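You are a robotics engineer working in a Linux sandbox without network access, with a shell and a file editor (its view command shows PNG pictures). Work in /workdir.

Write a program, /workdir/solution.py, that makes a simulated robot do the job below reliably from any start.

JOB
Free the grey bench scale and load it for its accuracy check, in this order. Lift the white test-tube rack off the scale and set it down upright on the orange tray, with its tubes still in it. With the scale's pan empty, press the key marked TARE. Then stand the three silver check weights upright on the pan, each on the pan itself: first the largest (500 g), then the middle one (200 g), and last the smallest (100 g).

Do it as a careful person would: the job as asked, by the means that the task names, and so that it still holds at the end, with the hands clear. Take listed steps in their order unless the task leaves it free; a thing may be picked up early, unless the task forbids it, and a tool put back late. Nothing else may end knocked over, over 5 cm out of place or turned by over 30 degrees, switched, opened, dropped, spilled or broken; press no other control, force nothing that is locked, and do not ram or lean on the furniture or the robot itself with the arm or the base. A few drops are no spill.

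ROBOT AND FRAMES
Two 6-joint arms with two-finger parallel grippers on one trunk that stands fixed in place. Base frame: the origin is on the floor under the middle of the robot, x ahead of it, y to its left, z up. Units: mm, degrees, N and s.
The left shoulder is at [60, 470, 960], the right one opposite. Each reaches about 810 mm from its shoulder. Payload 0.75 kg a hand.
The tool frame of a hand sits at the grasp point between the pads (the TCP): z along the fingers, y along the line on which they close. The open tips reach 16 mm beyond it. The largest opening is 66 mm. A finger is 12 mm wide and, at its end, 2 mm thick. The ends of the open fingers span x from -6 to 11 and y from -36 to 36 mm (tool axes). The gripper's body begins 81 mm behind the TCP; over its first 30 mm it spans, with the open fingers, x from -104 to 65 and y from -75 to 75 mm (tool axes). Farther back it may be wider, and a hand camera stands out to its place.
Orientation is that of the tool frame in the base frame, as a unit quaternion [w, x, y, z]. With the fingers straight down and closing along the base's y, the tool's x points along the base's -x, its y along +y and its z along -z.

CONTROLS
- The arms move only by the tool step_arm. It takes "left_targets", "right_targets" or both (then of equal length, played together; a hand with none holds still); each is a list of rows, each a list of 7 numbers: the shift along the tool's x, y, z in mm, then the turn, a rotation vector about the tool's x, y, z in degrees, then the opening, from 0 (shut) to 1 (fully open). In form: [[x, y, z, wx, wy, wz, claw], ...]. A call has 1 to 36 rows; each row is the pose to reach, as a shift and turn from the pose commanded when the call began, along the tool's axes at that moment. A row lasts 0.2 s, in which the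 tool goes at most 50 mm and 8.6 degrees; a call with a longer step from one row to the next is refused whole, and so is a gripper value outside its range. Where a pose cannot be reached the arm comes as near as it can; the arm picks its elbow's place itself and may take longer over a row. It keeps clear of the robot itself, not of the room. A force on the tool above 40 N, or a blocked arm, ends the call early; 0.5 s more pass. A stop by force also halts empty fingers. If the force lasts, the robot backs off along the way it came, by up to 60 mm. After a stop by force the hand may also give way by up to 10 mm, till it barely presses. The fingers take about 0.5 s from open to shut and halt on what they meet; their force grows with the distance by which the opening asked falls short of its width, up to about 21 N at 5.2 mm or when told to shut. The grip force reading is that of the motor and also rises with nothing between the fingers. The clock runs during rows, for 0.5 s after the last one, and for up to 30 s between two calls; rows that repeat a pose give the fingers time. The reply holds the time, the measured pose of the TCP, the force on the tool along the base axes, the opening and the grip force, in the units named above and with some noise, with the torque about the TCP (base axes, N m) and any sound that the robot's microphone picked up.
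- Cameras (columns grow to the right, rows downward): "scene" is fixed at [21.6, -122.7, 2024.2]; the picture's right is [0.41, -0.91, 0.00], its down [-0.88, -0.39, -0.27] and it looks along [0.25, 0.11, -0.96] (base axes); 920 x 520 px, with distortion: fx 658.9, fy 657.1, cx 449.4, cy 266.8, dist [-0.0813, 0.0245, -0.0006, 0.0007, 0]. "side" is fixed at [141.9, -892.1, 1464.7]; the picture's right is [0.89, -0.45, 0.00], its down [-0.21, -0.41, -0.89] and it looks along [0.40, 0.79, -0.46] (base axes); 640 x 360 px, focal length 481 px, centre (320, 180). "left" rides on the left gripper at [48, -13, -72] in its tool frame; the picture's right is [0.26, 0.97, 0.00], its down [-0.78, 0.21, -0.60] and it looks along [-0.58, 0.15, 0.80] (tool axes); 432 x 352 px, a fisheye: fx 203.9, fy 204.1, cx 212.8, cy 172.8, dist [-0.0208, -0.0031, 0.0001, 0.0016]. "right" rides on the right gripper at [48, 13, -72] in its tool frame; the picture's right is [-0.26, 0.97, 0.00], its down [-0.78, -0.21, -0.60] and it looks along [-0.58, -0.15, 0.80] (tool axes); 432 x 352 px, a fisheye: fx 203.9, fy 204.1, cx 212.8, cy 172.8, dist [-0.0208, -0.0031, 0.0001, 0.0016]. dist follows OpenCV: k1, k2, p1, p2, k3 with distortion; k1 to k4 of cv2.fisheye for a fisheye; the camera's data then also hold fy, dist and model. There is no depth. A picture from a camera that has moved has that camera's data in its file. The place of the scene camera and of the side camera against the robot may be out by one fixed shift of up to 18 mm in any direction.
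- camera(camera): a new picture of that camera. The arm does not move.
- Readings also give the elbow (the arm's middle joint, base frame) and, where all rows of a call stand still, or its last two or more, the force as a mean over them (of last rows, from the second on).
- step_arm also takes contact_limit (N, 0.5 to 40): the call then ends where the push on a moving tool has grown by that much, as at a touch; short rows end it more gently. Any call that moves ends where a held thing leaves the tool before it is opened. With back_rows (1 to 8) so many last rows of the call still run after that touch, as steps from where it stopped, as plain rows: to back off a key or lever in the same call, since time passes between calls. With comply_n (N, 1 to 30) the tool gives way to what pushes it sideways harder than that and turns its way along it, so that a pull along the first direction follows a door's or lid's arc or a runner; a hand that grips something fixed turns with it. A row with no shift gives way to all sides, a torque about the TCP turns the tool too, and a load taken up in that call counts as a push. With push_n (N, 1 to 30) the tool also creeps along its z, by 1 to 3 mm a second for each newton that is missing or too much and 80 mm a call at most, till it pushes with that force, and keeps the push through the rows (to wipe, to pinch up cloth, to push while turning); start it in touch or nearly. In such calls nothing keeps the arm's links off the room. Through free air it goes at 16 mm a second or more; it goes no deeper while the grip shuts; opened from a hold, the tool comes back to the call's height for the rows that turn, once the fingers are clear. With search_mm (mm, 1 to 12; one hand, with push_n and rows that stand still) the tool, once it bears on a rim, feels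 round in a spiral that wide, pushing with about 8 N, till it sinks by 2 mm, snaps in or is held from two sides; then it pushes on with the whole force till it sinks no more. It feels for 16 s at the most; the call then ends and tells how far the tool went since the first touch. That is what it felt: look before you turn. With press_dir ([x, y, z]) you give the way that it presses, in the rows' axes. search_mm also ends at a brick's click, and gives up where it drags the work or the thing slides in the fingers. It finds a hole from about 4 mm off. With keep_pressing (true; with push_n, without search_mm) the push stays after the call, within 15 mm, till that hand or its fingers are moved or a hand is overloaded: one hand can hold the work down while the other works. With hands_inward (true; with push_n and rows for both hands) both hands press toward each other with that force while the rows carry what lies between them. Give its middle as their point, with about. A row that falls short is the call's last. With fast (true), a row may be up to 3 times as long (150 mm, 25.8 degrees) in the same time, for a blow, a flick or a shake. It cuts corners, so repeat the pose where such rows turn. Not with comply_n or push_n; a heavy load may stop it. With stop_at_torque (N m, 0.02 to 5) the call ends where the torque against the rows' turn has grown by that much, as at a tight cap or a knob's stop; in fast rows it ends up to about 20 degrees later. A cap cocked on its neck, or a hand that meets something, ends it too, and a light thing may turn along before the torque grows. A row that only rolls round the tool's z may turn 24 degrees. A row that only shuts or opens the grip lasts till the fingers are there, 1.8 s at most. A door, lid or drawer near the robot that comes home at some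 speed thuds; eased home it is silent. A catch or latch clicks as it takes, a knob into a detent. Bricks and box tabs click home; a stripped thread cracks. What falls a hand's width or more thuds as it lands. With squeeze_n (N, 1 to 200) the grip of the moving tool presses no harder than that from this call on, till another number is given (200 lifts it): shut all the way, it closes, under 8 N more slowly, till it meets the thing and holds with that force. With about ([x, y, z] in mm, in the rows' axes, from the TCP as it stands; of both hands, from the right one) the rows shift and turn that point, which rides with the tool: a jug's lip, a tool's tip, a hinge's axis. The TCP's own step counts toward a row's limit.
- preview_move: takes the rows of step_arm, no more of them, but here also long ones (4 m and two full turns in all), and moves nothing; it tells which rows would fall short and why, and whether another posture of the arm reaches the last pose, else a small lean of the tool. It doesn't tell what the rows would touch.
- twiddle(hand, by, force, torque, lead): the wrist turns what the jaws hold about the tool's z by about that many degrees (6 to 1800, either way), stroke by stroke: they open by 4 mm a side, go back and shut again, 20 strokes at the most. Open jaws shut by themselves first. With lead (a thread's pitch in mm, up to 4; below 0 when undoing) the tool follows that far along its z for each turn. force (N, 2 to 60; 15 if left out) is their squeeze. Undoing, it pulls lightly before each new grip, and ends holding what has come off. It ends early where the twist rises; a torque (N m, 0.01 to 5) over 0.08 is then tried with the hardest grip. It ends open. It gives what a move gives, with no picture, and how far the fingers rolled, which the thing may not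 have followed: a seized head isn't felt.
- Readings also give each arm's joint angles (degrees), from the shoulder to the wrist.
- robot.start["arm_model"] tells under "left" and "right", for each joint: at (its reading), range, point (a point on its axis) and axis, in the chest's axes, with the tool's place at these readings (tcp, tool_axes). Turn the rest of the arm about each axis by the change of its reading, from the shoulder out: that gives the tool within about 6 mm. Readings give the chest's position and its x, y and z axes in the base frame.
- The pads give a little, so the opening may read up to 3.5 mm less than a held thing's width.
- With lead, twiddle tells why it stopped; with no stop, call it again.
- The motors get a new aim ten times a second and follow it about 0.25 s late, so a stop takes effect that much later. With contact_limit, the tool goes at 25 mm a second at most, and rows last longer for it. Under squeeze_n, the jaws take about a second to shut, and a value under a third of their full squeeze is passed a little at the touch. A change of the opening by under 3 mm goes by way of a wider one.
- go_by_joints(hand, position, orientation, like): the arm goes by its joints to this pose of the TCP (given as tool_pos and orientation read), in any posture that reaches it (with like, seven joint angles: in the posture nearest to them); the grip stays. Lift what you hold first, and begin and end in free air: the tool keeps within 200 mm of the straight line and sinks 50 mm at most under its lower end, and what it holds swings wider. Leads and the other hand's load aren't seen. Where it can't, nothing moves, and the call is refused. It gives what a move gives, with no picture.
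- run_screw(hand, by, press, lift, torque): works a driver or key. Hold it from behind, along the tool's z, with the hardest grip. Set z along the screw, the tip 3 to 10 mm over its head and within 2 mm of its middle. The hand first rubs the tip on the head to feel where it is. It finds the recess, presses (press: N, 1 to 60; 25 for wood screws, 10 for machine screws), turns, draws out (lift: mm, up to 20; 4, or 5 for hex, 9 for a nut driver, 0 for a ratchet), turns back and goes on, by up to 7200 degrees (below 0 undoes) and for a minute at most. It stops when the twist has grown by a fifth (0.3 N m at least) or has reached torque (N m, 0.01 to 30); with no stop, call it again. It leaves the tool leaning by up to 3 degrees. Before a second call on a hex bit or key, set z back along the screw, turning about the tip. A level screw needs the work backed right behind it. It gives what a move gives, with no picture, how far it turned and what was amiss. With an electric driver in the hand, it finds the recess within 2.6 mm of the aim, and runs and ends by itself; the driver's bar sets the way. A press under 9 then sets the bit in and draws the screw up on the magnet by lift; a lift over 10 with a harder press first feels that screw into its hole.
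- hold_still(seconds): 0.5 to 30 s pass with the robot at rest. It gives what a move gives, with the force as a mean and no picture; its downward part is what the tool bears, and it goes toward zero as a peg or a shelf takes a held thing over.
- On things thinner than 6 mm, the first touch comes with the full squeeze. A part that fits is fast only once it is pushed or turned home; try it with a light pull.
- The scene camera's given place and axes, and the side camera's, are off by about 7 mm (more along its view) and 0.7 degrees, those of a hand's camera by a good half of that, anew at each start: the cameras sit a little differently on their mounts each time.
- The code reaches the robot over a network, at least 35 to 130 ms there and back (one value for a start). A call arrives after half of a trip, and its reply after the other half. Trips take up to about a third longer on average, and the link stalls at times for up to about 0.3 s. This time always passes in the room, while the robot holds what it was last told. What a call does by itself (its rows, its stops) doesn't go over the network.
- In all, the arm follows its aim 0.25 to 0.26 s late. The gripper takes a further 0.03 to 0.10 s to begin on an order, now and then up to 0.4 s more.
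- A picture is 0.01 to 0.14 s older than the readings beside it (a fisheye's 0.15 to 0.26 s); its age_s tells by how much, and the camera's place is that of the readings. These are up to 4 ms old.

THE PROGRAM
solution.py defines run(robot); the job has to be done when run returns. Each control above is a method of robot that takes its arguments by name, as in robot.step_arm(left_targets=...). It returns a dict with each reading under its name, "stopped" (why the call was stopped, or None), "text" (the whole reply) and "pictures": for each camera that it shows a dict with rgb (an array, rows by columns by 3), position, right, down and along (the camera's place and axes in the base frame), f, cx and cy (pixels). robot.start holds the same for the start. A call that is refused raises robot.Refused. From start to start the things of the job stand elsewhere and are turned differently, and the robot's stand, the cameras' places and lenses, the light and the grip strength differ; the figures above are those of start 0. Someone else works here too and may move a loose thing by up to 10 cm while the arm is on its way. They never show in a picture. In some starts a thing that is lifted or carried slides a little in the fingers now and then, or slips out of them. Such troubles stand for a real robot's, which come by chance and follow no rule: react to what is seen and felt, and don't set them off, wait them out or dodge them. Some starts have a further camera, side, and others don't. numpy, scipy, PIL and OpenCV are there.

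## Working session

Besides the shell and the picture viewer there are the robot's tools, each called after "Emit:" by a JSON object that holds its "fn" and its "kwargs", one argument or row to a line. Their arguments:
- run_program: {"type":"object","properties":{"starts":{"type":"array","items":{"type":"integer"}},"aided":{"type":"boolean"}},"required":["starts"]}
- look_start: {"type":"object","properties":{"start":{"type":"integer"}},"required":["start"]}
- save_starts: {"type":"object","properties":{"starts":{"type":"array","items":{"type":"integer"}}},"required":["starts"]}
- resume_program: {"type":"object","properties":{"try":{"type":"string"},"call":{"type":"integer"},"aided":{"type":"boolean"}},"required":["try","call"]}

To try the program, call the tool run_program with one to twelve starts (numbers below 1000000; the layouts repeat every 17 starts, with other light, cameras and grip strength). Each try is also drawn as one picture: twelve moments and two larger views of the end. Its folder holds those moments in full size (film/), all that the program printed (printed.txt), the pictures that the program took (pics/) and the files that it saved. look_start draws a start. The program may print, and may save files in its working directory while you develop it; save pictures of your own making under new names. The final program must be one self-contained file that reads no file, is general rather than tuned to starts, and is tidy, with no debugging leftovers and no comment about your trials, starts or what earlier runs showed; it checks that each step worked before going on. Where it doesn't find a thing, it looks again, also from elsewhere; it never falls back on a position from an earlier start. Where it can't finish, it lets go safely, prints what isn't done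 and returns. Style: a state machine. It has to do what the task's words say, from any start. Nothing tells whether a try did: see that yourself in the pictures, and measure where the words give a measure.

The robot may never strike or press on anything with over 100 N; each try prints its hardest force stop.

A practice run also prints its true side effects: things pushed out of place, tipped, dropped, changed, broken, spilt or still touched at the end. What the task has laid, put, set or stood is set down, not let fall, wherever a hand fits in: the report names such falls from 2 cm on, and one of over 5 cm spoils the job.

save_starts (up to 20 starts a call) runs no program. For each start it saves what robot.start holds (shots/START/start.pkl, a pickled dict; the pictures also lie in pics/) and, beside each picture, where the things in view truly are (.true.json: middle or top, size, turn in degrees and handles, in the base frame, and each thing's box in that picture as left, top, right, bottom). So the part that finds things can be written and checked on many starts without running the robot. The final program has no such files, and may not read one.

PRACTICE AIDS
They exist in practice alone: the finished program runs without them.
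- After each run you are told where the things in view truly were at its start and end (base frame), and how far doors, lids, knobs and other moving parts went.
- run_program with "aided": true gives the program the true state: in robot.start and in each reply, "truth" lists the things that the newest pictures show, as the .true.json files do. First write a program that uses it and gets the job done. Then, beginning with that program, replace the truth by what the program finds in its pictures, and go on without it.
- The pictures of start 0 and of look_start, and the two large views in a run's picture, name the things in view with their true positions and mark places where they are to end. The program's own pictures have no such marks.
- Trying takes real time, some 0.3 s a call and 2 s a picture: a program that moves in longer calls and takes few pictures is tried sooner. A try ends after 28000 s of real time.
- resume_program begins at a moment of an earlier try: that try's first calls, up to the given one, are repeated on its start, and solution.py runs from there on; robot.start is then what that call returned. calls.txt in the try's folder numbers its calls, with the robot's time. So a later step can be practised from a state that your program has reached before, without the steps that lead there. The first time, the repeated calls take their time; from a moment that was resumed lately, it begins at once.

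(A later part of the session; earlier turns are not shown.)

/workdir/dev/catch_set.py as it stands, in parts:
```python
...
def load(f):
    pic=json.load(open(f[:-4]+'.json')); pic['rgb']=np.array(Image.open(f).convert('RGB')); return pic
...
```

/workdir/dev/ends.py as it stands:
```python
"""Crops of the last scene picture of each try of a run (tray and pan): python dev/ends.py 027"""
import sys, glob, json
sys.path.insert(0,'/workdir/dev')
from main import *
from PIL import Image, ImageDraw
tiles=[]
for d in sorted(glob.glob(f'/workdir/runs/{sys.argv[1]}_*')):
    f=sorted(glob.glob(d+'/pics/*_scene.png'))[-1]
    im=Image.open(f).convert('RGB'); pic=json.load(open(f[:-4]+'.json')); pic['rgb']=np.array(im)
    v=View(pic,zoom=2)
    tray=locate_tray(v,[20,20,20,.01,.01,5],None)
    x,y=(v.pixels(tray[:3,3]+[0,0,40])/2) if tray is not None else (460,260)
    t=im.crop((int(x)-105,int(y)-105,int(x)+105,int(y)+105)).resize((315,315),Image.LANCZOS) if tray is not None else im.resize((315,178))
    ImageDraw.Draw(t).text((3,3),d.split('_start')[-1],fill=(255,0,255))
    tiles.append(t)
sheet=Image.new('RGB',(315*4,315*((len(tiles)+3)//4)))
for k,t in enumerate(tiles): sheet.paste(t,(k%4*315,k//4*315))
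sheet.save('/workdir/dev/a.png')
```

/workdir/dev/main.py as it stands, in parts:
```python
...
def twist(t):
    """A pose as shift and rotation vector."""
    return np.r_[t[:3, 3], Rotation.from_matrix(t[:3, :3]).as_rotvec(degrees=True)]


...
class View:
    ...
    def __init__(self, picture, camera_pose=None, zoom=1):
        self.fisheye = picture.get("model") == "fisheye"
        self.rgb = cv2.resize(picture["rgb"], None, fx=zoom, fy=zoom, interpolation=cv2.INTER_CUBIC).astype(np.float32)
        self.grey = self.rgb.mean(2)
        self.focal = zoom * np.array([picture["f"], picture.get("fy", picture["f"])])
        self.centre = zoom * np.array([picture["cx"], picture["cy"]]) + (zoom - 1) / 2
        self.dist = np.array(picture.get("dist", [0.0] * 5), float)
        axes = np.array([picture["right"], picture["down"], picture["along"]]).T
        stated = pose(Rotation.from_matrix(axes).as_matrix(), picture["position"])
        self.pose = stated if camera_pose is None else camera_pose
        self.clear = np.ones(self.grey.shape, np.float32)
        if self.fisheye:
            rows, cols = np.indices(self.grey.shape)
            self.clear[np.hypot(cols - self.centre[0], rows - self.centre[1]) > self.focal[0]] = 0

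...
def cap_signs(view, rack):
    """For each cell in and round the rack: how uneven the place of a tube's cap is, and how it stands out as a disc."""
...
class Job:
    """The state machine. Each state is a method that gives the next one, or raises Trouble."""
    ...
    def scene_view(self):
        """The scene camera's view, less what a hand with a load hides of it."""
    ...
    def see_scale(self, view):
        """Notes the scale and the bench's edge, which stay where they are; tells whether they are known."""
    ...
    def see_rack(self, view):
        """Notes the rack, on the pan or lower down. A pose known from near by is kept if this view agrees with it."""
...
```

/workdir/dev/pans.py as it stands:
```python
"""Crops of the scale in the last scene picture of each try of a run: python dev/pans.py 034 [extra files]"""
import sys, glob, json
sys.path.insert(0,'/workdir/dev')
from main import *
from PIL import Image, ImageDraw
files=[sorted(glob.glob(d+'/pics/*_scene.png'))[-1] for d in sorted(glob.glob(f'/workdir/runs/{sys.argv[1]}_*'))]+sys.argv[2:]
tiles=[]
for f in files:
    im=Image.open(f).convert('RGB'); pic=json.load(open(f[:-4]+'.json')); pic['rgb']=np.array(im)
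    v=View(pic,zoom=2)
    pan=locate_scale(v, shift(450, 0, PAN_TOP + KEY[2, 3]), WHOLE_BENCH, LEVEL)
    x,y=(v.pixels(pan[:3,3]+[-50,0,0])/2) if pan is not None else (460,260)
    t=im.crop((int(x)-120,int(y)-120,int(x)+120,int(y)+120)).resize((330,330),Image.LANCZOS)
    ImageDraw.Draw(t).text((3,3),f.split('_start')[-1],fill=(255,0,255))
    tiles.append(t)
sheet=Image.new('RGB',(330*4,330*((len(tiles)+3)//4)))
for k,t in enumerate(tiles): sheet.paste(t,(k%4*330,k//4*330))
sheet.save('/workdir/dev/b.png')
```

Emit:
{"fn": "run_program", "kwargs": {
  "starts": [2060,2061,2062,2063,2064,2065,2066,2067,2068,2069,2070,2071]
}}

```text
start 2060: the program ran to its end; ended at 467 s after 244 calls; force stops 0; side effects: none; picture: runs/050_start2060/film.png
truly, at the start (base frame, mm): test-tube rack middle [460.0, -317.0, 997.0], turned 180.0 degrees; orange tray middle [411.0, 121.0, 859.0], turned 133.0 degrees; tare key middle [250.0, -386.0, 902.0], slid to -0.0 (shut 0.0, open 2.0); large check weight middle [473.0, -532.0, 884.0], turned -73.0 degrees; scale pan top [430.0, -317.0, 961.0], turned -90.0 degrees; middle check weight middle [472.0, -665.0, 875.0], turned 125.0 degrees; small check weight middle [323.0, -133.0, 870.0], turned -1.0 degrees; tube cap middle [450.0, -426.0, 1079.0], turned -135.0 degrees; tube cap middle [408.0, -347.0, 1079.0], turned -133.0 degrees; waste tube middle [450.0, -426.0, 1024.0], turned -135.0 degrees; empty tube middle [408.0, -347.0, 1024.0], turned -133.0 degrees; tube cap middle [491.0, -367.0, 1079.0], turned 134.0 degrees; tube cap middle [450.0, -307.0, 1079.0], turned 152.0 degrees; balance tube middle [491.0, -367.0, 1024.0], turned 134.0 degrees; empty tube middle [450.0, -307.0, 1024.0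], turned 152.0 degrees; tube cap middle [512.0, -307.0, 1079.0], turned 130.0 degrees
truly, at the end (base frame, mm): test-tube rack middle [410.0, 118.0, 889.0], turned 133.0 degrees; orange tray middle [411.0, 121.0, 859.0], turned 133.0 degrees; tare key middle [250.0, -386.0, 902.0], slid to -0.0 (shut 0.0, open 2.0); large check weight middle [452.0, -407.0, 996.0], turned -117.0 degrees; scale pan top [430.0, -317.0, 961.0], turned -90.0 degrees; middle check weight middle [449.0, -272.0, 987.0], turned 171.0 degrees; small check weight middle [371.0, -316.0, 982.0], turned 89.0 degrees; stirring rod middle [305.0, -900.0, 853.0], turned -84.0 degrees
truly, parts that move: tare key slides from 0 (shut) to 2 (open) mm: -0 at the start, -0 to 1.5 on the way, -0 at the end; scale power key slides from 0 (shut) to 2 (open) mm: -0 at the start, -0 to -0 on the way, -0 at the end; cell light button slides from 0 (shut) to 2 (open) mm: -0 at the start, -0 to -0 on the way, -0 at the end; top drawer slides from 0 (shut) to 475 (open) mm: 0 at the start, 0 to 0 on the way, 0 at the end; vortex mixer key slides from 0 (shut) to 2 (open) mm: -0 at the start, -0 to -0 on the way, -0 at the end; second drawer slides from 0 (shut) to 475 (open) mm: 0 at the start, 0 to 0 on the way, 0 at the end; vortex cup slides from 0 (shut) to 3 (open) mm: -0 at the start, -0 to -0 on the way, -0 at the end
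The scale is tared and loaded.

start 2061: the program ran to its end; ended at 486 s after 259 calls; force stops 0; side effects: none; picture: runs/050_start2061/film.png
truly, at the start (base frame, mm): test-tube rack middle [510.0, -320.0, 997.0], turned -180.0 degrees; orange tray middle [514.0, 121.0, 859.0], turned -80.0 degrees; tare key middle [300.0, -389.0, 902.0], slid to -0.0 (shut 0.0, open 2.0); large check weight middle [545.0, -528.0, 884.0], turned -107.0 degrees; scale pan top [480.0, -320.0, 961.0], turned -90.0 degrees; middle check weight middle [644.0, -579.0, 875.0], turned -78.0 degrees; small check weight middle [426.0, -143.0, 870.0], turned 26.0 degrees; tube cap middle [458.0, -350.0, 1079.0], turned -133.0 degrees; tube cap middle [500.0, -429.0, 1079.0], turned -135.0 degrees; empty tube middle [458.0, -350.0, 1024.0], turned -133.0 degrees; waste tube middle [500.0, -429.0, 1024.0], turned -135.0 degrees; tube cap middle [500.0, -310.0, 1079.0], turned 152.0 degrees; tube cap middle [541.0, -370.0, 1079.0], turned 134.0 degrees; empty tube middle [500.0, -310.0, 1024.0], turned 152.0 degrees; balance tube middle [541.0, -370.0, 1024.0], turned 134.0 degrees; tube cap middle [562.0, -310.0, 1079.0], turned 130.0 degrees
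truly, at the end (base frame, mm): test-tube rack middle [514.0, 121.0, 889.0], turned -80.0 degrees; orange tray middle [514.0, 121.0, 859.0], turned -80.0 degrees; tare key middle [300.0, -389.0, 902.0], slid to -0.0 (shut 0.0, open 2.0); large check weight middle [502.0, -409.0, 996.0], turned -152.0 degrees; scale pan top [480.0, -320.0, 961.0], turned -90.0 degrees; middle check weight middle [502.0, -228.0, 987.0], turned -56.0 degrees; small check weight middle [464.0, -319.0, 982.0], turned 93.0 degrees
truly, parts that move: tare key slides from 0 (shut) to 2 (open) mm: -0 at the start, -0 to 1.5 on the way, -0 at the end; scale power key slides from 0 (shut) to 2 (open) mm: -0 at the start, -0 to -0 on the way, -0 at the end; cell light button slides from 0 (shut) to 2 (open) mm: -0 at the start, -0 to -0 on the way, -0 at the end; top drawer slides from 0 (shut) to 475 (open) mm: 0 at the start, 0 to 0 on the way, 0 at the end; vortex mixer key slides from 0 (shut) to 2 (open) mm: -0 at the start, -0 to -0 on the way, -0 at the end; vortex cup slides from 0 (shut) to 3 (open) mm: -0 at the start, -0 to -0 on the way, -0 at the end
The scale is tared and loaded.

start 2062: the program ran to its end; ended at 456 s after 247 calls; force stops 0; side effects: none; picture: runs/050_start2062/film.png
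truly, at the start (base frame, mm): test-tube rack middle [410.0, -233.0, 997.0], turned -180.0 degrees; orange tray middle [365.0, 227.0, 859.0], turned -148.0 degrees; tare key middle [200.0, -302.0, 902.0], slid to -0.0 (shut 0.0, open 2.0); large check weight middle [290.0, -524.0, 884.0], turned 30.0 degrees; scale pan top [380.0, -233.0, 961.0], turned -90.0 degrees; middle check weight middle [462.0, -574.0, 875.0], turned 119.0 degrees; small check weight middle [372.0, -16.0, 870.0], turned 40.0 degrees; tube cap middle [358.0, -263.0, 1079.0], turned -133.0 degrees; tube cap middle [400.0, -342.0, 1079.0], turned -135.0 degrees; tube cap middle [441.0, -283.0, 1079.0], turned 134.0 degrees; empty tube middle [358.0, -263.0, 1024.0], turned -133.0 degrees; waste tube middle [400.0, -342.0, 1024.0], turned -135.0 degrees; tube cap middle [400.0, -223.0, 1079.0], turned 152.0 degrees; balance tube middle [441.0, -283.0, 1024.0], turned 134.0 degrees; empty tube middle [400.0, -223.0, 1024.0], turned 152.0 degrees; tube cap middle [462.0, -223.0, 1079.0], turned 130.0 degrees
truly, at the end (base frame, mm): test-tube rack middle [367.0, 221.0, 889.0], turned -148.0 degrees; orange tray middle [365.0, 227.0, 859.0], turned -148.0 degrees; tare key middle [200.0, -302.0, 902.0], slid to -0.0 (shut 0.0, open 2.0); large check weight middle [400.0, -323.0, 996.0], turned 75.0 degrees; scale pan top [380.0, -233.0, 961.0], turned -90.0 degrees; middle check weight middle [360.0, -188.0, 987.0], turned -174.0 degrees; small check weight middle [322.0, -231.0, 982.0], turned 107.0 degrees; stirring rod middle [255.0, -950.0, 853.0], turned -84.0 degrees
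truly, parts that move: tare key slides from 0 (shut) to 2 (open) mm: -0 at the start, -0 to 1.5 on the way, -0 at the end; scale power key slides from 0 (shut) to 2 (open) mm: -0 at the start, -0 to -0 on the way, -0 at the end; cell light button slides from 0 (shut) to 2 (open) mm: -0 at the start, -0 to -0 on the way, -0 at the end; top drawer slides from 0 (shut) to 475 (open) mm: 0 at the start, 0 to 0 on the way, 0 at the end; second drawer slides from 0 (shut) to 475 (open) mm: 0 at the start, 0 to 0 on the way, 0 at the end; vortex mixer key slides from 0 (shut) to 2 (open) mm: -0 at the start, -0 to -0 on the way, -0 at the end; vortex cup slides from 0 (shut) to 3 (open) mm: -0 at the start, -0 to -0 on the way, -0 at the end
The scale is tared and loaded.

start 2063: the program ran to its end; ended at 559 s after 283 calls; force stops 0; side effects: none; picture: runs/050_start2063/film.png
truly, at the start (base frame, mm): test-tube rack middle [510.0, -140.0, 997.0], turned 180.0 degrees; orange tray middle [500.0, 190.0, 859.0], turned 0.0 degrees; tare key middle [300.0, -209.0, 902.0], slid to -0.0 (shut 0.0, open 2.0); large check weight middle [341.0, -362.0, 884.0], turned -49.0 degrees; scale pan top [480.0, -140.0, 961.0], turned -90.0 degrees; middle check weight middle [500.0, -339.0, 875.0], turned -61.0 degrees; small check weight middle [347.0, 122.0, 870.0], turned -149.0 degrees; tube cap middle [458.0, -170.0, 1079.0], turned -133.0 degrees; empty tube middle [458.0, -170.0, 1024.0], turned -133.0 degrees; tube cap middle [500.0, -249.0, 1079.0], turned -135.0 degrees; tube cap middle [500.0, -130.0, 1079.0], turned 152.0 degrees; waste tube middle [500.0, -249.0, 1024.0], turned -135.0 degrees; tube cap middle [541.0, -190.0, 1079.0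], turned 134.0 degrees; empty tube middle [500.0, -130.0, 1024.0], turned 152.0 degrees; balance tube middle [541.0, -190.0, 1024.0], turned 134.0 degrees; tube cap middle [562.0, -130.0, 1079.0], turned 130.0 degrees
truly, at the end (base frame, mm): test-tube rack middle [501.0, 188.0, 889.0], turned -179.0 degrees; orange tray middle [500.0, 190.0, 859.0], turned 0.0 degrees; tare key middle [300.0, -209.0, 902.0], slid to -0.0 (shut 0.0, open 2.0); large check weight middle [499.0, -50.0, 996.0], turned -140.0 degrees; scale pan top [480.0, -140.0, 961.0], turned -90.0 degrees; middle check weight middle [420.0, -49.0, 987.0], turned -36.0 degrees; small check weight middle [501.0, -136.0, 982.0], turned -149.0 degrees; stirring rod middle [355.0, -750.0, 853.0], turned -84.0 degrees
truly, parts that move: tare key slides from 0 (shut) to 2 (open) mm: -0 at the start, -0 to 1.5 on the way, -0 at the end; scale power key slides from 0 (shut) to 2 (open) mm: -0 at the start, -0 to -0 on the way, -0 at the end; cell light button slides from 0 (shut) to 2 (open) mm: -0 at the start, -0 to -0 on the way, -0 at the end; top drawer slides from 0 (shut) to 475 (open) mm: 0 at the start, 0 to 0 on the way, 0 at the end; second drawer slides from 0 (shut) to 475 (open) mm: 0 at the start, 0 to 0 on the way, 0 at the end; vortex mixer key slides from 0 (shut) to 2 (open) mm: -0 at the start, -0 to -0 on the way, -0 at the end; vortex cup slides from 0 (shut) to 3 (open) mm: -0 at the start, -0 to -0 on the way, -0 at the end
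take_rack: the right hand does not see the scale's keys
carry_weight: the right hand stopped in row 6 (right hand): the held thing left the tool; the commanded pose is now the measured one
The scale is tared and loaded.

start 2064: the program ran to its end; ended at 456 s after 259 calls; force stops 0; side effects: none; picture: runs/050_start2064/film.png
truly, at the start (base frame, mm): test-tube rack middle [510.0, -252.0, 997.0], turned 180.0 degrees; orange tray middle [560.0, 193.0, 859.0], turned 166.0 degrees; tare key middle [300.0, -321.0, 902.0], slid to -0.0 (shut 0.0, open 2.0); large check weight middle [540.0, -528.0, 884.0], turned 90.0 degrees; scale pan top [480.0, -252.0, 961.0], turned -90.0 degrees; middle check weight middle [651.0, -512.0, 875.0], turned 103.0 degrees; small check weight middle [320.0, 75.0, 870.0], turned -145.0 degrees; tube cap middle [458.0, -282.0, 1079.0], turned -133.0 degrees; empty tube middle [458.0, -282.0, 1024.0], turned -133.0 degrees; tube cap middle [500.0, -361.0, 1079.0], turned -135.0 degrees; tube cap middle [500.0, -242.0, 1079.0], turned 152.0 degrees; waste tube middle [500.0, -361.0, 1024.0], turned -135.0 degrees; tube cap middle [541.0, -302.0, 1079.0], turned 134.0 degrees; empty tube middle [500.0, -242.0, 1024.0], turned 152.0 degrees; balance tube middle [541.0, -302.0, 1024.0], turned 134.0 degrees; scale power key middle [300.0, -177.0, 902.0], slid to -0.0 (shut 0.0, open 2.0)
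truly, at the end (base frame, mm): test-tube rack middle [556.0, 191.0, 889.0], turned 167.0 degrees; orange tray middle [560.0, 193.0, 859.0], turned 166.0 degrees; tare key middle [300.0, -321.0, 902.0], slid to -0.0 (shut 0.0, open 2.0); large check weight middle [500.0, -160.0, 996.0], turned 137.0 degrees; scale pan top [480.0, -252.0, 961.0], turned -90.0 degrees; middle check weight middle [503.0, -340.0, 987.0], turned 105.0 degrees; small check weight middle [461.0, -251.0, 982.0], turned 172.0 degrees; stirring rod middle [355.0, -800.0, 853.0], turned -84.0 degrees
truly, parts that move: tare key slides from 0 (shut) to 2 (open) mm: -0 at the start, -0 to 1.5 on the way, -0 at the end; scale power key slides from 0 (shut) to 2 (open) mm: -0 at the start, -0 to -0 on the way, -0 at the end; cell light button slides from 0 (shut) to 2 (open) mm: -0 at the start, -0 to -0 on the way, -0 at the end; top drawer slides from 0 (shut) to 475 (open) mm: 0 at the start, 0 to 0 on the way, 0 at the end; vortex mixer key slides from 0 (shut) to 2 (open) mm: -0 at the start, -0 to -0 on the way, -0 at the end; second drawer slides from 0 (shut) to 475 (open) mm: 0 at the start, 0 to 0 on the way, 0 at the end; vortex cup slides from 0 (shut) to 3 (open) mm: -0 at the start, -0 to -0 on the way, -0 at the end; heater key slides from 0 (shut) to 2 (open) mm: -0 at the start, -0 to -0 on the way, -0 at the end
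The scale is tared and loaded.

start 2065: the program ran to its end; ended at 487 s after 288 calls; force stops 0; side effects: none; picture: runs/050_start2065/film.png
truly, at the start (base frame, mm): test-tube rack middle [510.0, -140.0, 997.0], turned 180.0 degrees; orange tray middle [496.0, 223.0, 859.0], turned -12.0 degrees; tare key middle [300.0, -209.0, 902.0], slid to -0.0 (shut 0.0, open 2.0); large check weight middle [492.0, -481.0, 884.0], turned 119.0 degrees; scale pan top [480.0, -140.0, 961.0], turned -90.0 degrees; middle check weight middle [578.0, -356.0, 875.0], turned 118.0 degrees; small check weight middle [335.0, 187.0, 870.0], turned 108.0 degrees; tube cap middle [458.0, -170.0, 1079.0], turned -133.0 degrees; tube cap middle [500.0, -249.0, 1079.0], turned -135.0 degrees; empty tube middle [458.0, -170.0, 1024.0], turned -133.0 degrees; waste tube middle [500.0, -249.0, 1024.0], turned -135.0 degrees; tube cap middle [500.0, -130.0, 1079.0], turned 152.0 degrees; tube cap middle [541.0, -190.0, 1079.0], turned 134.0 degrees; empty tube middle [500.0, -130.0, 1024.0], turned 152.0 degrees; balance tube middle [541.0, -190.0, 1024.0], turned 134.0 degrees; tube cap middle [562.0, -130.0, 1079.0], turned 130.0 degrees
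truly, at the end (base frame, mm): test-tube rack middle [493.0, 221.0, 889.0], turned 169.0 degrees; orange tray middle [496.0, 223.0, 859.0], turned -12.0 degrees; tare key middle [300.0, -209.0, 902.0], slid to -0.0 (shut 0.0, open 2.0); large check weight middle [501.0, -95.0, 996.0], turned 140.0 degrees; scale pan top [480.0, -140.0, 961.0], turned -90.0 degrees; middle check weight middle [461.0, -185.0, 987.0], turned 98.0 degrees; small check weight middle [422.0, -51.0, 982.0], turned 85.0 degrees; stirring rod middle [355.0, -850.0, 853.0], turned -84.0 degrees
truly, parts that move: tare key slides from 0 (shut) to 2 (open) mm: -0 at the start, -0 to 1.5 on the way, -0 at the end; scale power key slides from 0 (shut) to 2 (open) mm: -0 at the start, -0 to -0 on the way, -0 at the end; cell light button slides from 0 (shut) to 2 (open) mm: -0 at the start, -0 to -0 on the way, -0 at the end; top drawer slides from 0 (shut) to 475 (open) mm: 0 at the start, 0 to 0 on the way, 0 at the end; second drawer slides from 0 (shut) to 475 (open) mm: 0 at the start, 0 to 0 on the way, 0 at the end; vortex mixer key slides from 0 (shut) to 2 (open) mm: -0 at the start, -0 to -0 on the way, -0 at the end; vortex cup slides from 0 (shut) to 3 (open) mm: -0 at the start, -0 to -0 on the way, -0 at the end
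The scale is tared and loaded.

start 2066: the program ran to its end; ended at 480 s after 262 calls; force stops 0; side effects: none; picture: runs/050_start2066/film.png
truly, at the start (base frame, mm): test-tube rack middle [560.0, -169.0, 997.0], turned 180.0 degrees; orange tray middle [548.0, 179.0, 859.0], turned -177.0 degrees; tare key middle [350.0, -238.0, 902.0], slid to -0.0 (shut 0.0, open 2.0); large check weight middle [596.0, -424.0, 884.0], turned -73.0 degrees; scale pan top [530.0, -169.0, 961.0], turned -90.0 degrees; middle check weight middle [586.0, -508.0, 875.0], turned -38.0 degrees; small check weight middle [411.0, 109.0, 870.0], turned -7.0 degrees; tube cap middle [508.0, -199.0, 1079.0], turned -133.0 degrees; tube cap middle [550.0, -278.0, 1079.0], turned -135.0 degrees; empty tube middle [508.0, -199.0, 1024.0], turned -133.0 degrees; waste tube middle [550.0, -278.0, 1024.0], turned -135.0 degrees; tube cap middle [550.0, -159.0, 1079.0], turned 152.0 degrees; tube cap middle [591.0, -219.0, 1079.0], turned 134.0 degrees; empty tube middle [550.0, -159.0, 1024.0], turned 152.0 degrees; balance tube middle [591.0, -219.0, 1024.0], turned 134.0 degrees; scale power key middle [350.0, -94.0, 902.0], slid to -0.0 (shut 0.0, open 2.0)
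truly, at the end (base frame, mm): test-tube rack middle [545.0, 179.0, 889.0], turned -176.0 degrees; orange tray middle [548.0, 179.0, 859.0], turned -177.0 degrees; tare key middle [350.0, -238.0, 902.0], slid to -0.0 (shut 0.0, open 2.0); large check weight middle [470.0, -78.0, 996.0], turned -28.0 degrees; scale pan top [530.0, -169.0, 961.0], turned -90.0 degrees; middle check weight middle [549.0, -258.0, 987.0], turned -15.0 degrees; small check weight middle [513.0, -165.0, 982.0], turned -9.0 degrees
truly, parts that move: tare key slides from 0 (shut) to 2 (open) mm: -0 at the start, -0 to 1.5 on the way, -0 at the end; scale power key slides from 0 (shut) to 2 (open) mm: -0 at the start, -0 to -0 on the way, -0 at the end; cell light button slides from 0 (shut) to 2 (open) mm: -0 at the start, -0 to -0 on the way, -0 at the end; top drawer slides from 0 (shut) to 475 (open) mm: 0 at the start, 0 to 0 on the way, 0 at the end
The scale is tared and loaded.

start 2067: the program ran to its end; ended at 385 s after 212 calls; force stops 0; side effects: none; picture: runs/050_start2067/film.png
truly, at the start (base frame, mm): test-tube rack middle [510.0, 501.0, 997.0], turned -180.0 degrees; orange tray middle [500.0, 831.0, 859.0], turned 0.0 degrees; tare key middle [300.0, 432.0, 902.0], slid to -0.0 (shut 0.0, open 2.0); large check weight middle [321.0, 301.0, 884.0], turned 117.0 degrees; scale pan top [480.0, 501.0, 961.0], turned -90.0 degrees; middle check weight middle [663.0, 322.0, 875.0], turned -54.0 degrees; small check weight middle [364.0, 845.0, 870.0], turned 138.0 degrees; tube cap middle [500.0, 392.0, 1079.0], turned -135.0 degrees; tube cap middle [458.0, 471.0, 1079.0], turned -133.0 degrees; spray bottle trigger middle [533.0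, -570.0, 1075.0], turned to -0.0 degrees (shut 0.0, open 20.0); waste tube middle [500.0, 392.0, 1024.0], turned -135.0 degrees; empty tube middle [458.0, 471.0, 1024.0], turned -133.0 degrees; sponge middle [365.0, -445.0, 866.0]; tube cap middle [541.0, 451.0, 1079.0], turned 134.0 degrees; tube cap middle [500.0, 511.0, 1079.0], turned 152.0 degrees; balance tube middle [541.0, 451.0, 1024.0], turned 134.0 degrees
truly, at the end (base frame, mm): test-tube rack middle [501.0, 838.0, 889.0], turned 179.0 degrees; orange tray middle [500.0, 831.0, 859.0], turned 0.0 degrees; tare key middle [300.0, 432.0, 902.0], slid to -0.0 (shut 0.0, open 2.0); large check weight middle [418.0, 411.0, 996.0], turned 38.0 degrees; scale pan top [480.0, 501.0, 961.0], turned -90.0 degrees; middle check weight middle [507.0, 587.0, 987.0], turned -101.0 degrees; small check weight middle [462.0, 499.0, 982.0], turned 96.0 degrees; scale power key middle [300.0, 576.0, 902.0], slid to -0.0 (shut 0.0, open 2.0); tube cap middle [449.0, 809.0, 971.0], turned -134.0 degrees
truly, parts that move: tare key slides from 0 (shut) to 2 (open) mm: -0 at the start, -0 to 1.5 on the way, -0 at the end; spray bottle trigger turns from 0 (shut) to 20 (open) degrees: -0 at the start, -0 to -0 on the way, -0 at the end; scale power key slides from 0 (shut) to 2 (open) mm: -0 at the start, -0 to -0 on the way, -0 at the end; centrifuge start key slides from 0 (shut) to 2 (open) mm: -0 at the start, -0 to -0 on the way, -0 at the end; centrifuge stop key slides from 0 (shut) to 2 (open) mm: -0 at the start, -0 to -0 on the way, -0 at the end; cell light button slides from 0 (shut) to 2 (open) mm: -0 at the start, -0 to -0 on the way, -0 at the end; top drawer slides from 0 (shut) to 475 (open) mm: 0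 at the start, 0 to 0 on the way, 0 at the end; second drawer slides from 0 (shut) to 475 (open) mm: 0 at the start, 0 to 0 on the way, 0 at the end
carry_weight: the left hand stayed behind
The scale is tared and loaded.

start 2068: the program ran to its end; ended at 481 s after 269 calls; force stops 0; side effects: none; picture: runs/050_start2068/film.png
truly, at the start (base frame, mm): test-tube rack middle [510.0, -135.0, 997.0], turned 180.0 degrees; orange tray middle [552.0, 245.0, 859.0], turned -164.0 degrees; tare key middle [300.0, -204.0, 902.0], slid to -0.0 (shut 0.0, open 2.0); large check weight middle [322.0, -403.0, 884.0], turned -142.0 degrees; scale pan top [480.0, -135.0, 961.0], turned -90.0 degrees; middle check weight middle [634.0, -437.0, 875.0], turned 22.0 degrees; small check weight middle [335.0, 112.0, 870.0], turned 23.0 degrees; tube cap middle [458.0, -165.0, 1079.0], turned -133.0 degrees; tube cap middle [500.0, -244.0, 1079.0], turned -135.0 degrees; empty tube middle [458.0, -165.0, 1024.0], turned -133.0 degrees; tube cap middle [500.0, -125.0, 1079.0], turned 152.0 degrees; waste tube middle [500.0, -244.0, 1024.0], turned -135.0 degrees; tube cap middle [541.0, -185.0, 1079.0], turned 134.0 degrees; empty tube middle [500.0, -125.0, 1024.0], turned 152.0 degrees; balance tube middle [541.0, -185.0, 1024.0], turned 134.0 degrees; tube cap middle [562.0, -125.0, 1079.0], turned 130.0 degrees
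truly, at the end (base frame, mm): test-tube rack middle [552.0, 239.0, 889.0], turned -163.0 degrees; orange tray middle [552.0, 245.0, 859.0], turned -164.0 degrees; tare key middle [300.0, -204.0, 902.0], slid to -0.0 (shut 0.0, open 2.0); large check weight middle [461.0, -42.0, 996.0], turned -163.0 degrees; scale pan top [480.0, -135.0, 961.0], turned -90.0 degrees; middle check weight middle [502.0, -225.0, 987.0], turned 44.0 degrees; small check weight middle [464.0, -132.0, 982.0], turned 26.0 degrees; stirring rod middle [355.0, -850.0, 853.0], turned -84.0 degrees
truly, parts that move: tare key slides from 0 (shut) to 2 (open) mm: -0 at the start, -0 to 1.5 on the way, -0 at the end; scale power key slides from 0 (shut) to 2 (open) mm: -0 at the start, -0 to -0 on the way, -0 at the end; cell light button slides from 0 (shut) to 2 (open) mm: -0 at the start, -0 to -0 on the way, -0 at the end; top drawer slides from 0 (shut) to 475 (open) mm: 0 at the start, 0 to 0 on the way, 0 at the end; second drawer slides from 0 (shut) to 475 (open) mm: 0 at the start, 0 to 0 on the way, 0 at the end; vortex cup slides from 0 (shut) to 3 (open) mm: -0 at the start, -0 to -0 on the way, -0 at the end; vortex mixer key slides from 0 (shut) to 2 (open) mm: -0 at the start, -0 to -0 on the way, -0 at the end
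The scale is tared and loaded.

start 2069: the program ran to its end; ended at 432 s after 225 calls; force stops 0; side effects: none; picture: runs/050_start2069/film.png
truly, at the start (base frame, mm): test-tube rack middle [410.0, -185.0, 997.0], turned -180.0 degrees; orange tray middle [400.0, 145.0, 859.0], turned 0.0 degrees; tare key middle [200.0, -254.0, 902.0], slid to -0.0 (shut 0.0, open 2.0); large check weight middle [441.0, -461.0, 884.0], turned 131.0 degrees; scale pan top [380.0, -185.0, 961.0], turned -90.0 degrees; middle check weight middle [532.0, -485.0, 875.0], turned 105.0 degrees; small check weight middle [255.0, 61.0, 870.0], turned 5.0 degrees; tube cap middle [400.0, -294.0, 1079.0], turned -135.0 degrees; tube cap middle [358.0, -215.0, 1079.0], turned -133.0 degrees; waste tube middle [400.0, -294.0, 1024.0], turned -135.0 degrees; empty tube middle [358.0, -215.0, 1024.0], turned -133.0 degrees; tube cap middle [441.0, -235.0, 1079.0], turned 134.0 degrees; tube cap middle [400.0, -175.0, 1079.0], turned 152.0 degrees; balance tube middle [441.0, -235.0, 1024.0], turned 134.0 degrees; empty tube middle [400.0, -175.0, 1024.0], turned 152.0 degrees; tube cap middle [462.0, -175.0, 1079.0], turned 130.0 degrees
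truly, at the end (base frame, mm): test-tube rack middle [399.0, 141.0, 889.0], turned -179.0 degrees; orange tray middle [400.0, 145.0, 859.0], turned 0.0 degrees; tare key middle [200.0, -254.0, 902.0], slid to -0.0 (shut 0.0, open 2.0); large check weight middle [401.0, -275.0, 996.0], turned 152.0 degrees; scale pan top [380.0, -185.0, 961.0], turned -90.0 degrees; middle check weight middle [323.0, -274.0, 987.0], turned 128.0 degrees; small check weight middle [402.0, -140.0, 982.0], turned 26.0 degrees
truly, parts that move: tare key slides from 0 (shut) to 2 (open) mm: -0 at the start, -0 to 1.5 on the way, -0 at the end; scale power key slides from 0 (shut) to 2 (open) mm: -0 at the start, -0 to -0 on the way, -0 at the end; cell light button slides from 0 (shut) to 2 (open) mm: -0 at the start, -0 to -0 on the way, -0 at the end; top drawer slides from 0 (shut) to 475 (open) mm: 0 at the start, 0 to 0 on the way, 0 at the end
Not done: keeping the tubes in the rack (1 no longer seen there)

start 2070: the program ran to its end; ended at 658 s after 336 calls; force stops 0; side effects: none; picture: runs/050_start2070/film.png
truly, at the start (base frame, mm): test-tube rack middle [541.0, 180.0, 997.0], turned -180.0 degrees; orange tray middle [533.0, 545.0, 859.0], turned 0.0 degrees; tare key middle [331.0, 111.0, 902.0], slid to -0.0 (shut 0.0, open 2.0); large check weight middle [412.0, -110.0, 884.0], turned -66.0 degrees; scale pan top [511.0, 180.0, 961.0], turned -90.0 degrees; middle check weight middle [588.0, -52.0, 875.0], turned -9.0 degrees; small check weight middle [330.0, 436.0, 870.0], turned -9.0 degrees; tube cap middle [489.0, 150.0, 1079.0], turned -133.0 degrees; tube cap middle [531.0, 190.0, 1079.0], turned 152.0 degrees;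 scale power key middle [331.0, 255.0, 902.0], slid to -0.0 (shut 0.0, open 2.0); empty tube middle [489.0, 150.0, 1024.0], turned -133.0 degrees; empty tube middle [531.0, 190.0, 1024.0], turned 152.0 degrees; stirring rod middle [305.0, -500.0, 853.0], turned -84.0 degrees; tube cap middle [593.0, 190.0, 1079.0], turned 130.0 degrees; tube cap middle [572.0, 130.0, 1079.0], turned 134.0 degrees; tube cap middle [531.0, 71.0, 1079.0], turned -135.0 degrees
truly, at the end (base frame, mm): test-tube rack middle [534.0, 543.0, 889.0], turned 179.0 degrees; orange tray middle [533.0, 545.0, 859.0], turned 0.0 degrees; tare key middle [331.0, 111.0, 902.0], slid to -0.0 (shut 0.0, open 2.0); large check weight middle [496.0, 138.0, 996.0], turned -106.0 degrees; scale pan top [511.0, 180.0, 961.0], turned -90.0 degrees; middle check weight middle [452.0, 90.0, 987.0], turned -9.0 degrees; small check weight middle [453.0, 225.0, 982.0], turned -28.0 degrees; sponge middle [315.0, -795.0, 866.0]
truly, parts that move: tare key slides from 0 (shut) to 2 (open) mm: -0 at the start, -0 to 1.5 on the way, -0 at the end; scale power key slides from 0 (shut) to 2 (open) mm: -0 at the start, -0 to -0 on the way, -0 at the end; cell light button slides from 0 (shut) to 2 (open) mm: -0 at the start, -0 to -0 on the way, -0 at the end; top drawer slides from 0 (shut) to 475 (open) mm: 0 at the start, 0 to 0 on the way, 0 at the end; second drawer slides from 0 (shut) to 475 (open) mm: 0 at the start, 0 to 0 on the way, 0 at the end; vortex mixer key slides from 0 (shut) to 2 (open) mm: -0 at the start, -0 to -0 on the way, -0 at the end; vortex cup slides from 0 (shut) to 3 (open) mm: -0 at the start, -0 to -0 on the way, -0 at the end
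carry_weight: the left hand stopped in row 6 (left hand): the held thing left the tool; the commanded pose is now the measured one
The scale is tared and loaded.

start 2071: the program ran to its end; ended at 427 s after 226 calls; force stops 0; side effects: none; picture: runs/050_start2071/film.png
truly, at the start (base frame, mm): test-tube rack middle [510.0, -161.0, 997.0], turned 180.0 degrees; orange tray middle [500.0, 169.0, 859.0], turned 0.0 degrees; tare key middle [300.0, -230.0, 902.0], slid to -0.0 (shut 0.0, open 2.0); large check weight middle [396.0, -475.0, 884.0], turned 120.0 degrees; scale pan top [480.0, -161.0, 961.0], turned -90.0 degrees; middle check weight middle [455.0, -473.0, 875.0], turned -161.0 degrees; small check weight middle [364.0, 202.0, 870.0], turned -35.0 degrees; tube cap middle [458.0, -191.0, 1079.0], turned -133.0 degrees; empty tube middle [458.0, -191.0, 1024.0], turned -133.0 degrees; tube cap middle [500.0, -270.0, 1079.0], turned -135.0 degrees; tube cap middle [500.0, -151.0, 1079.0], turned 152.0 degrees; waste tube middle [500.0, -270.0, 1024.0], turned -135.0 degrees; empty tube middle [500.0, -151.0, 1024.0], turned 152.0 degrees; tube cap middle [541.0, -211.0, 1079.0], turned 134.0 degrees; balance tube middle [541.0, -211.0, 1024.0], turned 134.0 degrees; scale power key middle [300.0, -86.0, 902.0], slid to -0.0 (shut 0.0, open 2.0)
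truly, at the end (base frame, mm): test-tube rack middle [501.0, 165.0, 889.0], turned -180.0 degrees; orange tray middle [500.0, 169.0, 859.0], turned 0.0 degrees; tare key middle [300.0, -230.0, 902.0], slid to -0.0 (shut 0.0, open 2.0); large check weight middle [501.0, -205.0, 996.0], turned 152.0 degrees; scale pan top [480.0, -161.0, 961.0], turned -90.0 degrees; middle check weight middle [420.0, -160.0, 987.0], turned -138.0 degrees; small check weight middle [422.0, -75.0, 982.0], turned -103.0 degrees
truly, parts that move: tare key slides from 0 (shut) to 2 (open) mm: -0 at the start, -0 to 1.5 on the way, -0 at the end; scale power key slides from 0 (shut) to 2 (open) mm: -0 at the start, -0 to -0 on the way, -0 at the end; cell light button slides from 0 (shut) to 2 (open) mm: -0 at the start, -0 to -0 on the way, -0 at the end; top drawer slides from 0 (shut) to 475 (open) mm: 0 at the start, 0 to 0 on the way, 0 at the end; second drawer slides from 0 (shut) to 475 (open) mm: 0 at the start, 0 to 0 on the way, 0 at the end
The scale is tared and loaded.
```

```bash
cd /workdir; python dev/ends.py 050; python dev/pans.py 050
```

```text
(no output)
```

View /workdir/dev/a.png

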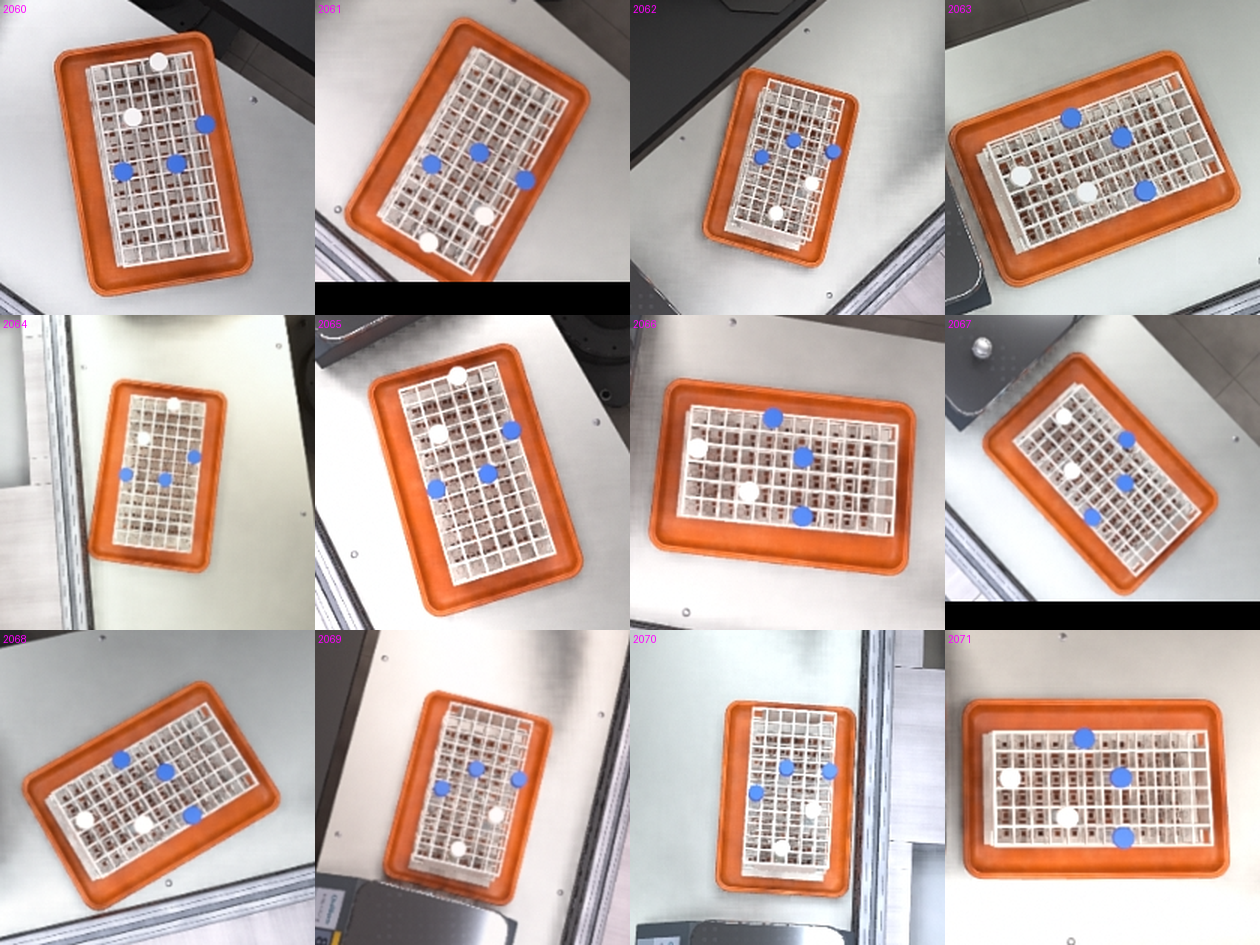

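View /workdir/dev/b.png

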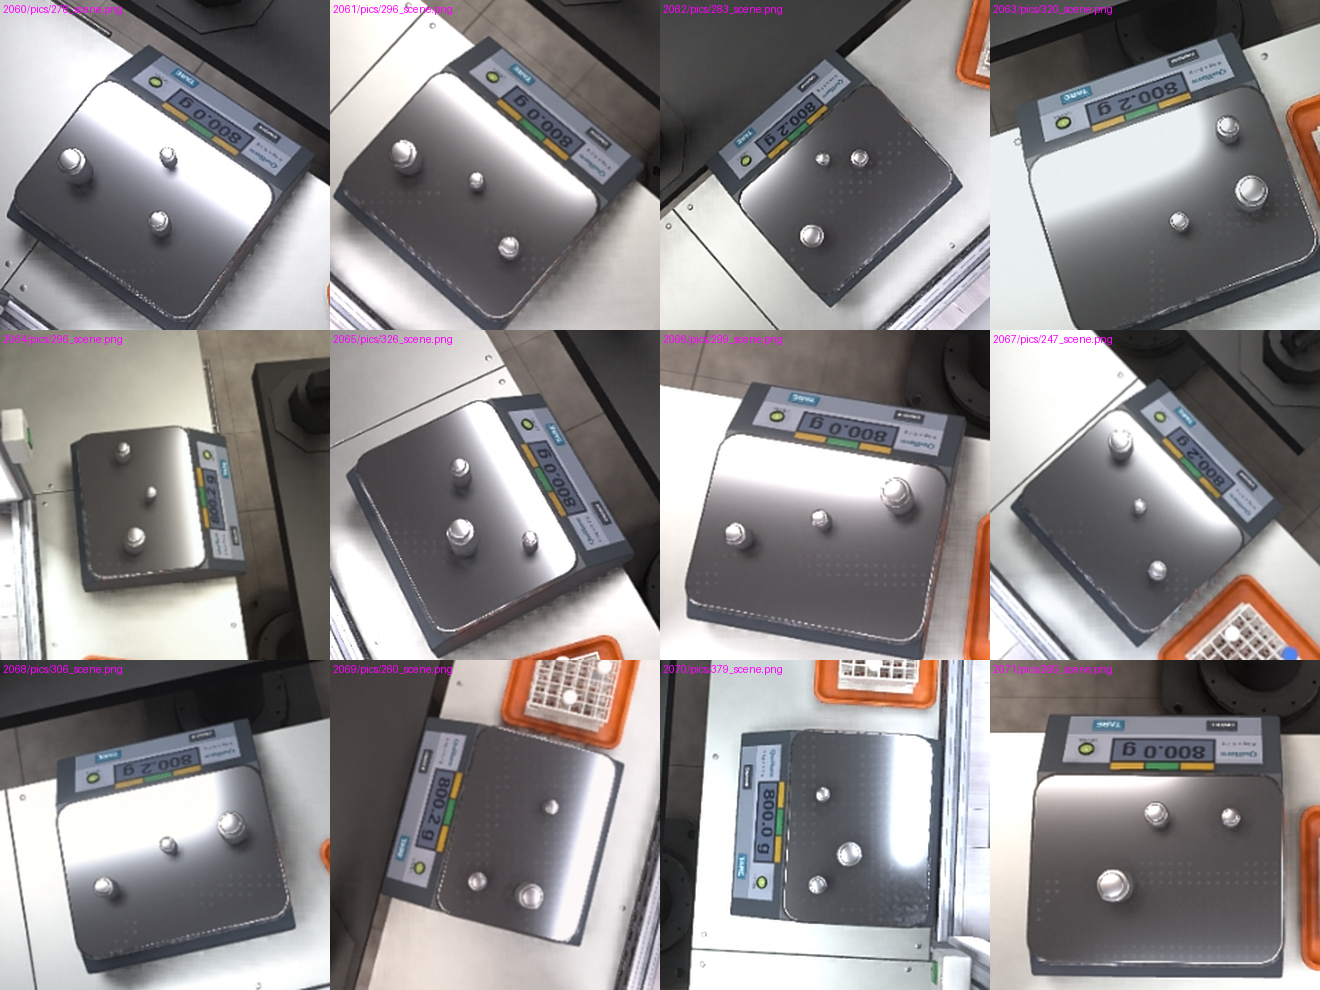

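```bash
cd /workdir/dev; cat > t_2069.py <<'EOF'
import sys,glob,json,pickle
sys.path.insert(0,'/workdir/dev')
from main import *
from PIL import Image
np.set_printoptions(precision=1,suppress=True,linewidth=200)
class R: start=pickle.load(open('/workdir/shots/0/start.pkl','rb'))
def pic(f):
    p=json.load(open(f[:-4]+'.json')); p['rgb']=np.array(Image.open(f).convert('RGB')); return p
fs=sorted(glob.glob('/workdir/runs/050_start2069/pics/*_scene.png'))
job=Job(R); cur=[None]; job.link.picture=lambda c: pic(cur[0])
for f in [fs[1],fs[-4],fs[-2]]:
    cur[0]=f; v=job.scene_view(); job.see_scale(v); job.room.rack=None; job.see_rack(v)
    u,d=cap_signs(v,job.room.rack)
    print(f[-13:],twist(job.room.rack),'lost',job.tubes_lost,np.argwhere(job.tubes).tolist(),'u',u[job.tubes]/np.median(u[1:-1,1:-1]),'d',d[job.tubes], 'top',[(np.unravel_index(i,d.shape),d.flat[i].round(1)) for i in np.argsort(-d.ravel())[:7]])
EOF
python t_2069.py | sed 's/np.int64//g; s/np.float32//g'; cd ..; cat runs/050_start2067/calls.txt | awk '{d=$2-p; p=$2; printf "%s:%s%.1f ", $1, ($4=="camera"?"C":""), d}' | cut -c600-2600; echo; ls runs/050_start2067/pics | grep png | sed 's/.png//' | tr '\n' ' '; ls runs/050_start2067/film
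```

```text
005_scene.png [ 408.6 -200.8 1031.1    0.     0.    -0.4] lost 0 [[1, 5], [3, 1], [3, 7], [5, 0], [5, 4], [6, 7]] u [0.4 0.1 0.3 0.1 0.1 0.3] d [ 8.  33.1  8.8  9.2 10.2 11.5] top [(((3), (1)), (33.1)), (((6), (7)), (11.5)), (((5), (4)), (10.2)), (((5), (0)), (9.2)), (((3), (7)), (8.8)), (((1), (5)), (8.0)), (((6), (0)), (3.9))]
210_scene.png [399.1 124.4 923.1   0.    0.    0.5] lost 1 [[1, 5], [3, 1], [3, 7], [5, 0], [5, 4], [6, 7]] u [0.4 0.1 0.3 0.8 0.1 0.4] d [ 6.8 43.6  7.3  1.  26.1  6.5] top [(((3), (1)), (43.6)), (((5), (4)), (26.1)), (((3), (7)), (7.3)), (((1), (5)), (6.8)), (((6), (7)), (6.5)), (((7), (11)), (2.6)), (((0), (11)), (2.1))]
259_scene.png [399.1 124.5 923.1   0.    0.    0.5] lost 1 [[1, 5], [3, 1], [3, 7], [5, 0], [5, 4], [6, 7]] u [0.4 0.1 0.3 0.9 0.1 0.4] d [ 6.7 44.9  7.3  1.  25.5  6.7] top [(((3), (1)), (44.9)), (((5), (4)), (25.5)), (((3), (7)), (7.3)), (((1), (5)), (6.7)), (((6), (7)), (6.7)), (((7), (11)), (2.7)), (((0), (11)), (2.1))]
85:2.2 86:C0.1 87:C2.2 88:4.1 89:6.5 90:C0.1 91:2.4 92:1.0 93:1.0 94:C0.1 95:1.7 96:1.0 97:1.0 98:1.0 99:2.2 100:1.6 101:2.6 102:1.8 103:1.8 104:2.2 105:3.5 106:3.3 107:1.1 108:1.2 109:1.1 110:1.2 111:1.2 112:1.2 113:1.2 114:1.2 115:1.2 116:1.4 117:1.4 118:1.2 119:1.7 120:1.4 121:2.0 122:1.6 123:6.1 124:1.6 125:C0.1 126:C2.3 127:4.4 128:8.0 129:C0.1 130:3.4 131:1.2 132:1.4 133:C0.1 134:1.9 135:1.0 136:1.0 137:2.0 138:1.6 139:1.4 140:3.3 141:1.8 142:2.2 143:1.8 144:1.6 145:1.8 146:2.0 147:2.1 148:1.4 149:1.0 150:1.2 151:1.2 152:1.2 153:1.2 154:1.2 155:1.2 156:1.2 157:1.2 158:1.2 159:1.2 160:1.2 161:1.2 162:1.2 163:2.8 164:2.0 165:1.6 166:6.4 167:1.8 168:C0.1 169:C2.3 170:3.5 171:6.1 172:C0.1 173:2.2 174:1.2 175:1.2 176:1.0 177:C0.1 178:1.9 179:1.0 180:1.0 181:1.0 182:1.0 183:1.0 184:2.0 185:1.6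 186:2.3 187:1.6 188:1.8 189:1.6 190:1.8 191:1.6 192:1.8 193:1.8 194:1.0 195:1.2 196:1.2 197:1.3 198:1.2 199:1.2 200:1.2 201:1.2 202:1.2 203:1.2 204:1.2 205:1.2 206:1.8 207:2.0 208:1.6 209:7.4 210:1.8 211:C0.1 212:C2.4 

000_left 000_right 000_scene 000_side 005_scene 006_scene 009_left 012_scene 015_left 019_left 023_left 028_left 035_left 042_left 048_left 054_left 065_scene 066_left 070_left 075_left 087_left 091_scene 092_scene 095_left 107_scene 108_scene 112_left 116_left 152_scene 153_scene 157_left 161_left 200_scene 201_scene 204_left 209_left 246_scene 247_scene 00_0s.png
01_18s.png
02_61s.png
03_84s.png
04_100s.png
05_133s.png
06_161s.png
07_216s.png
08_246s.png
09_309s.png
10_382s.png
11_385s.png
```

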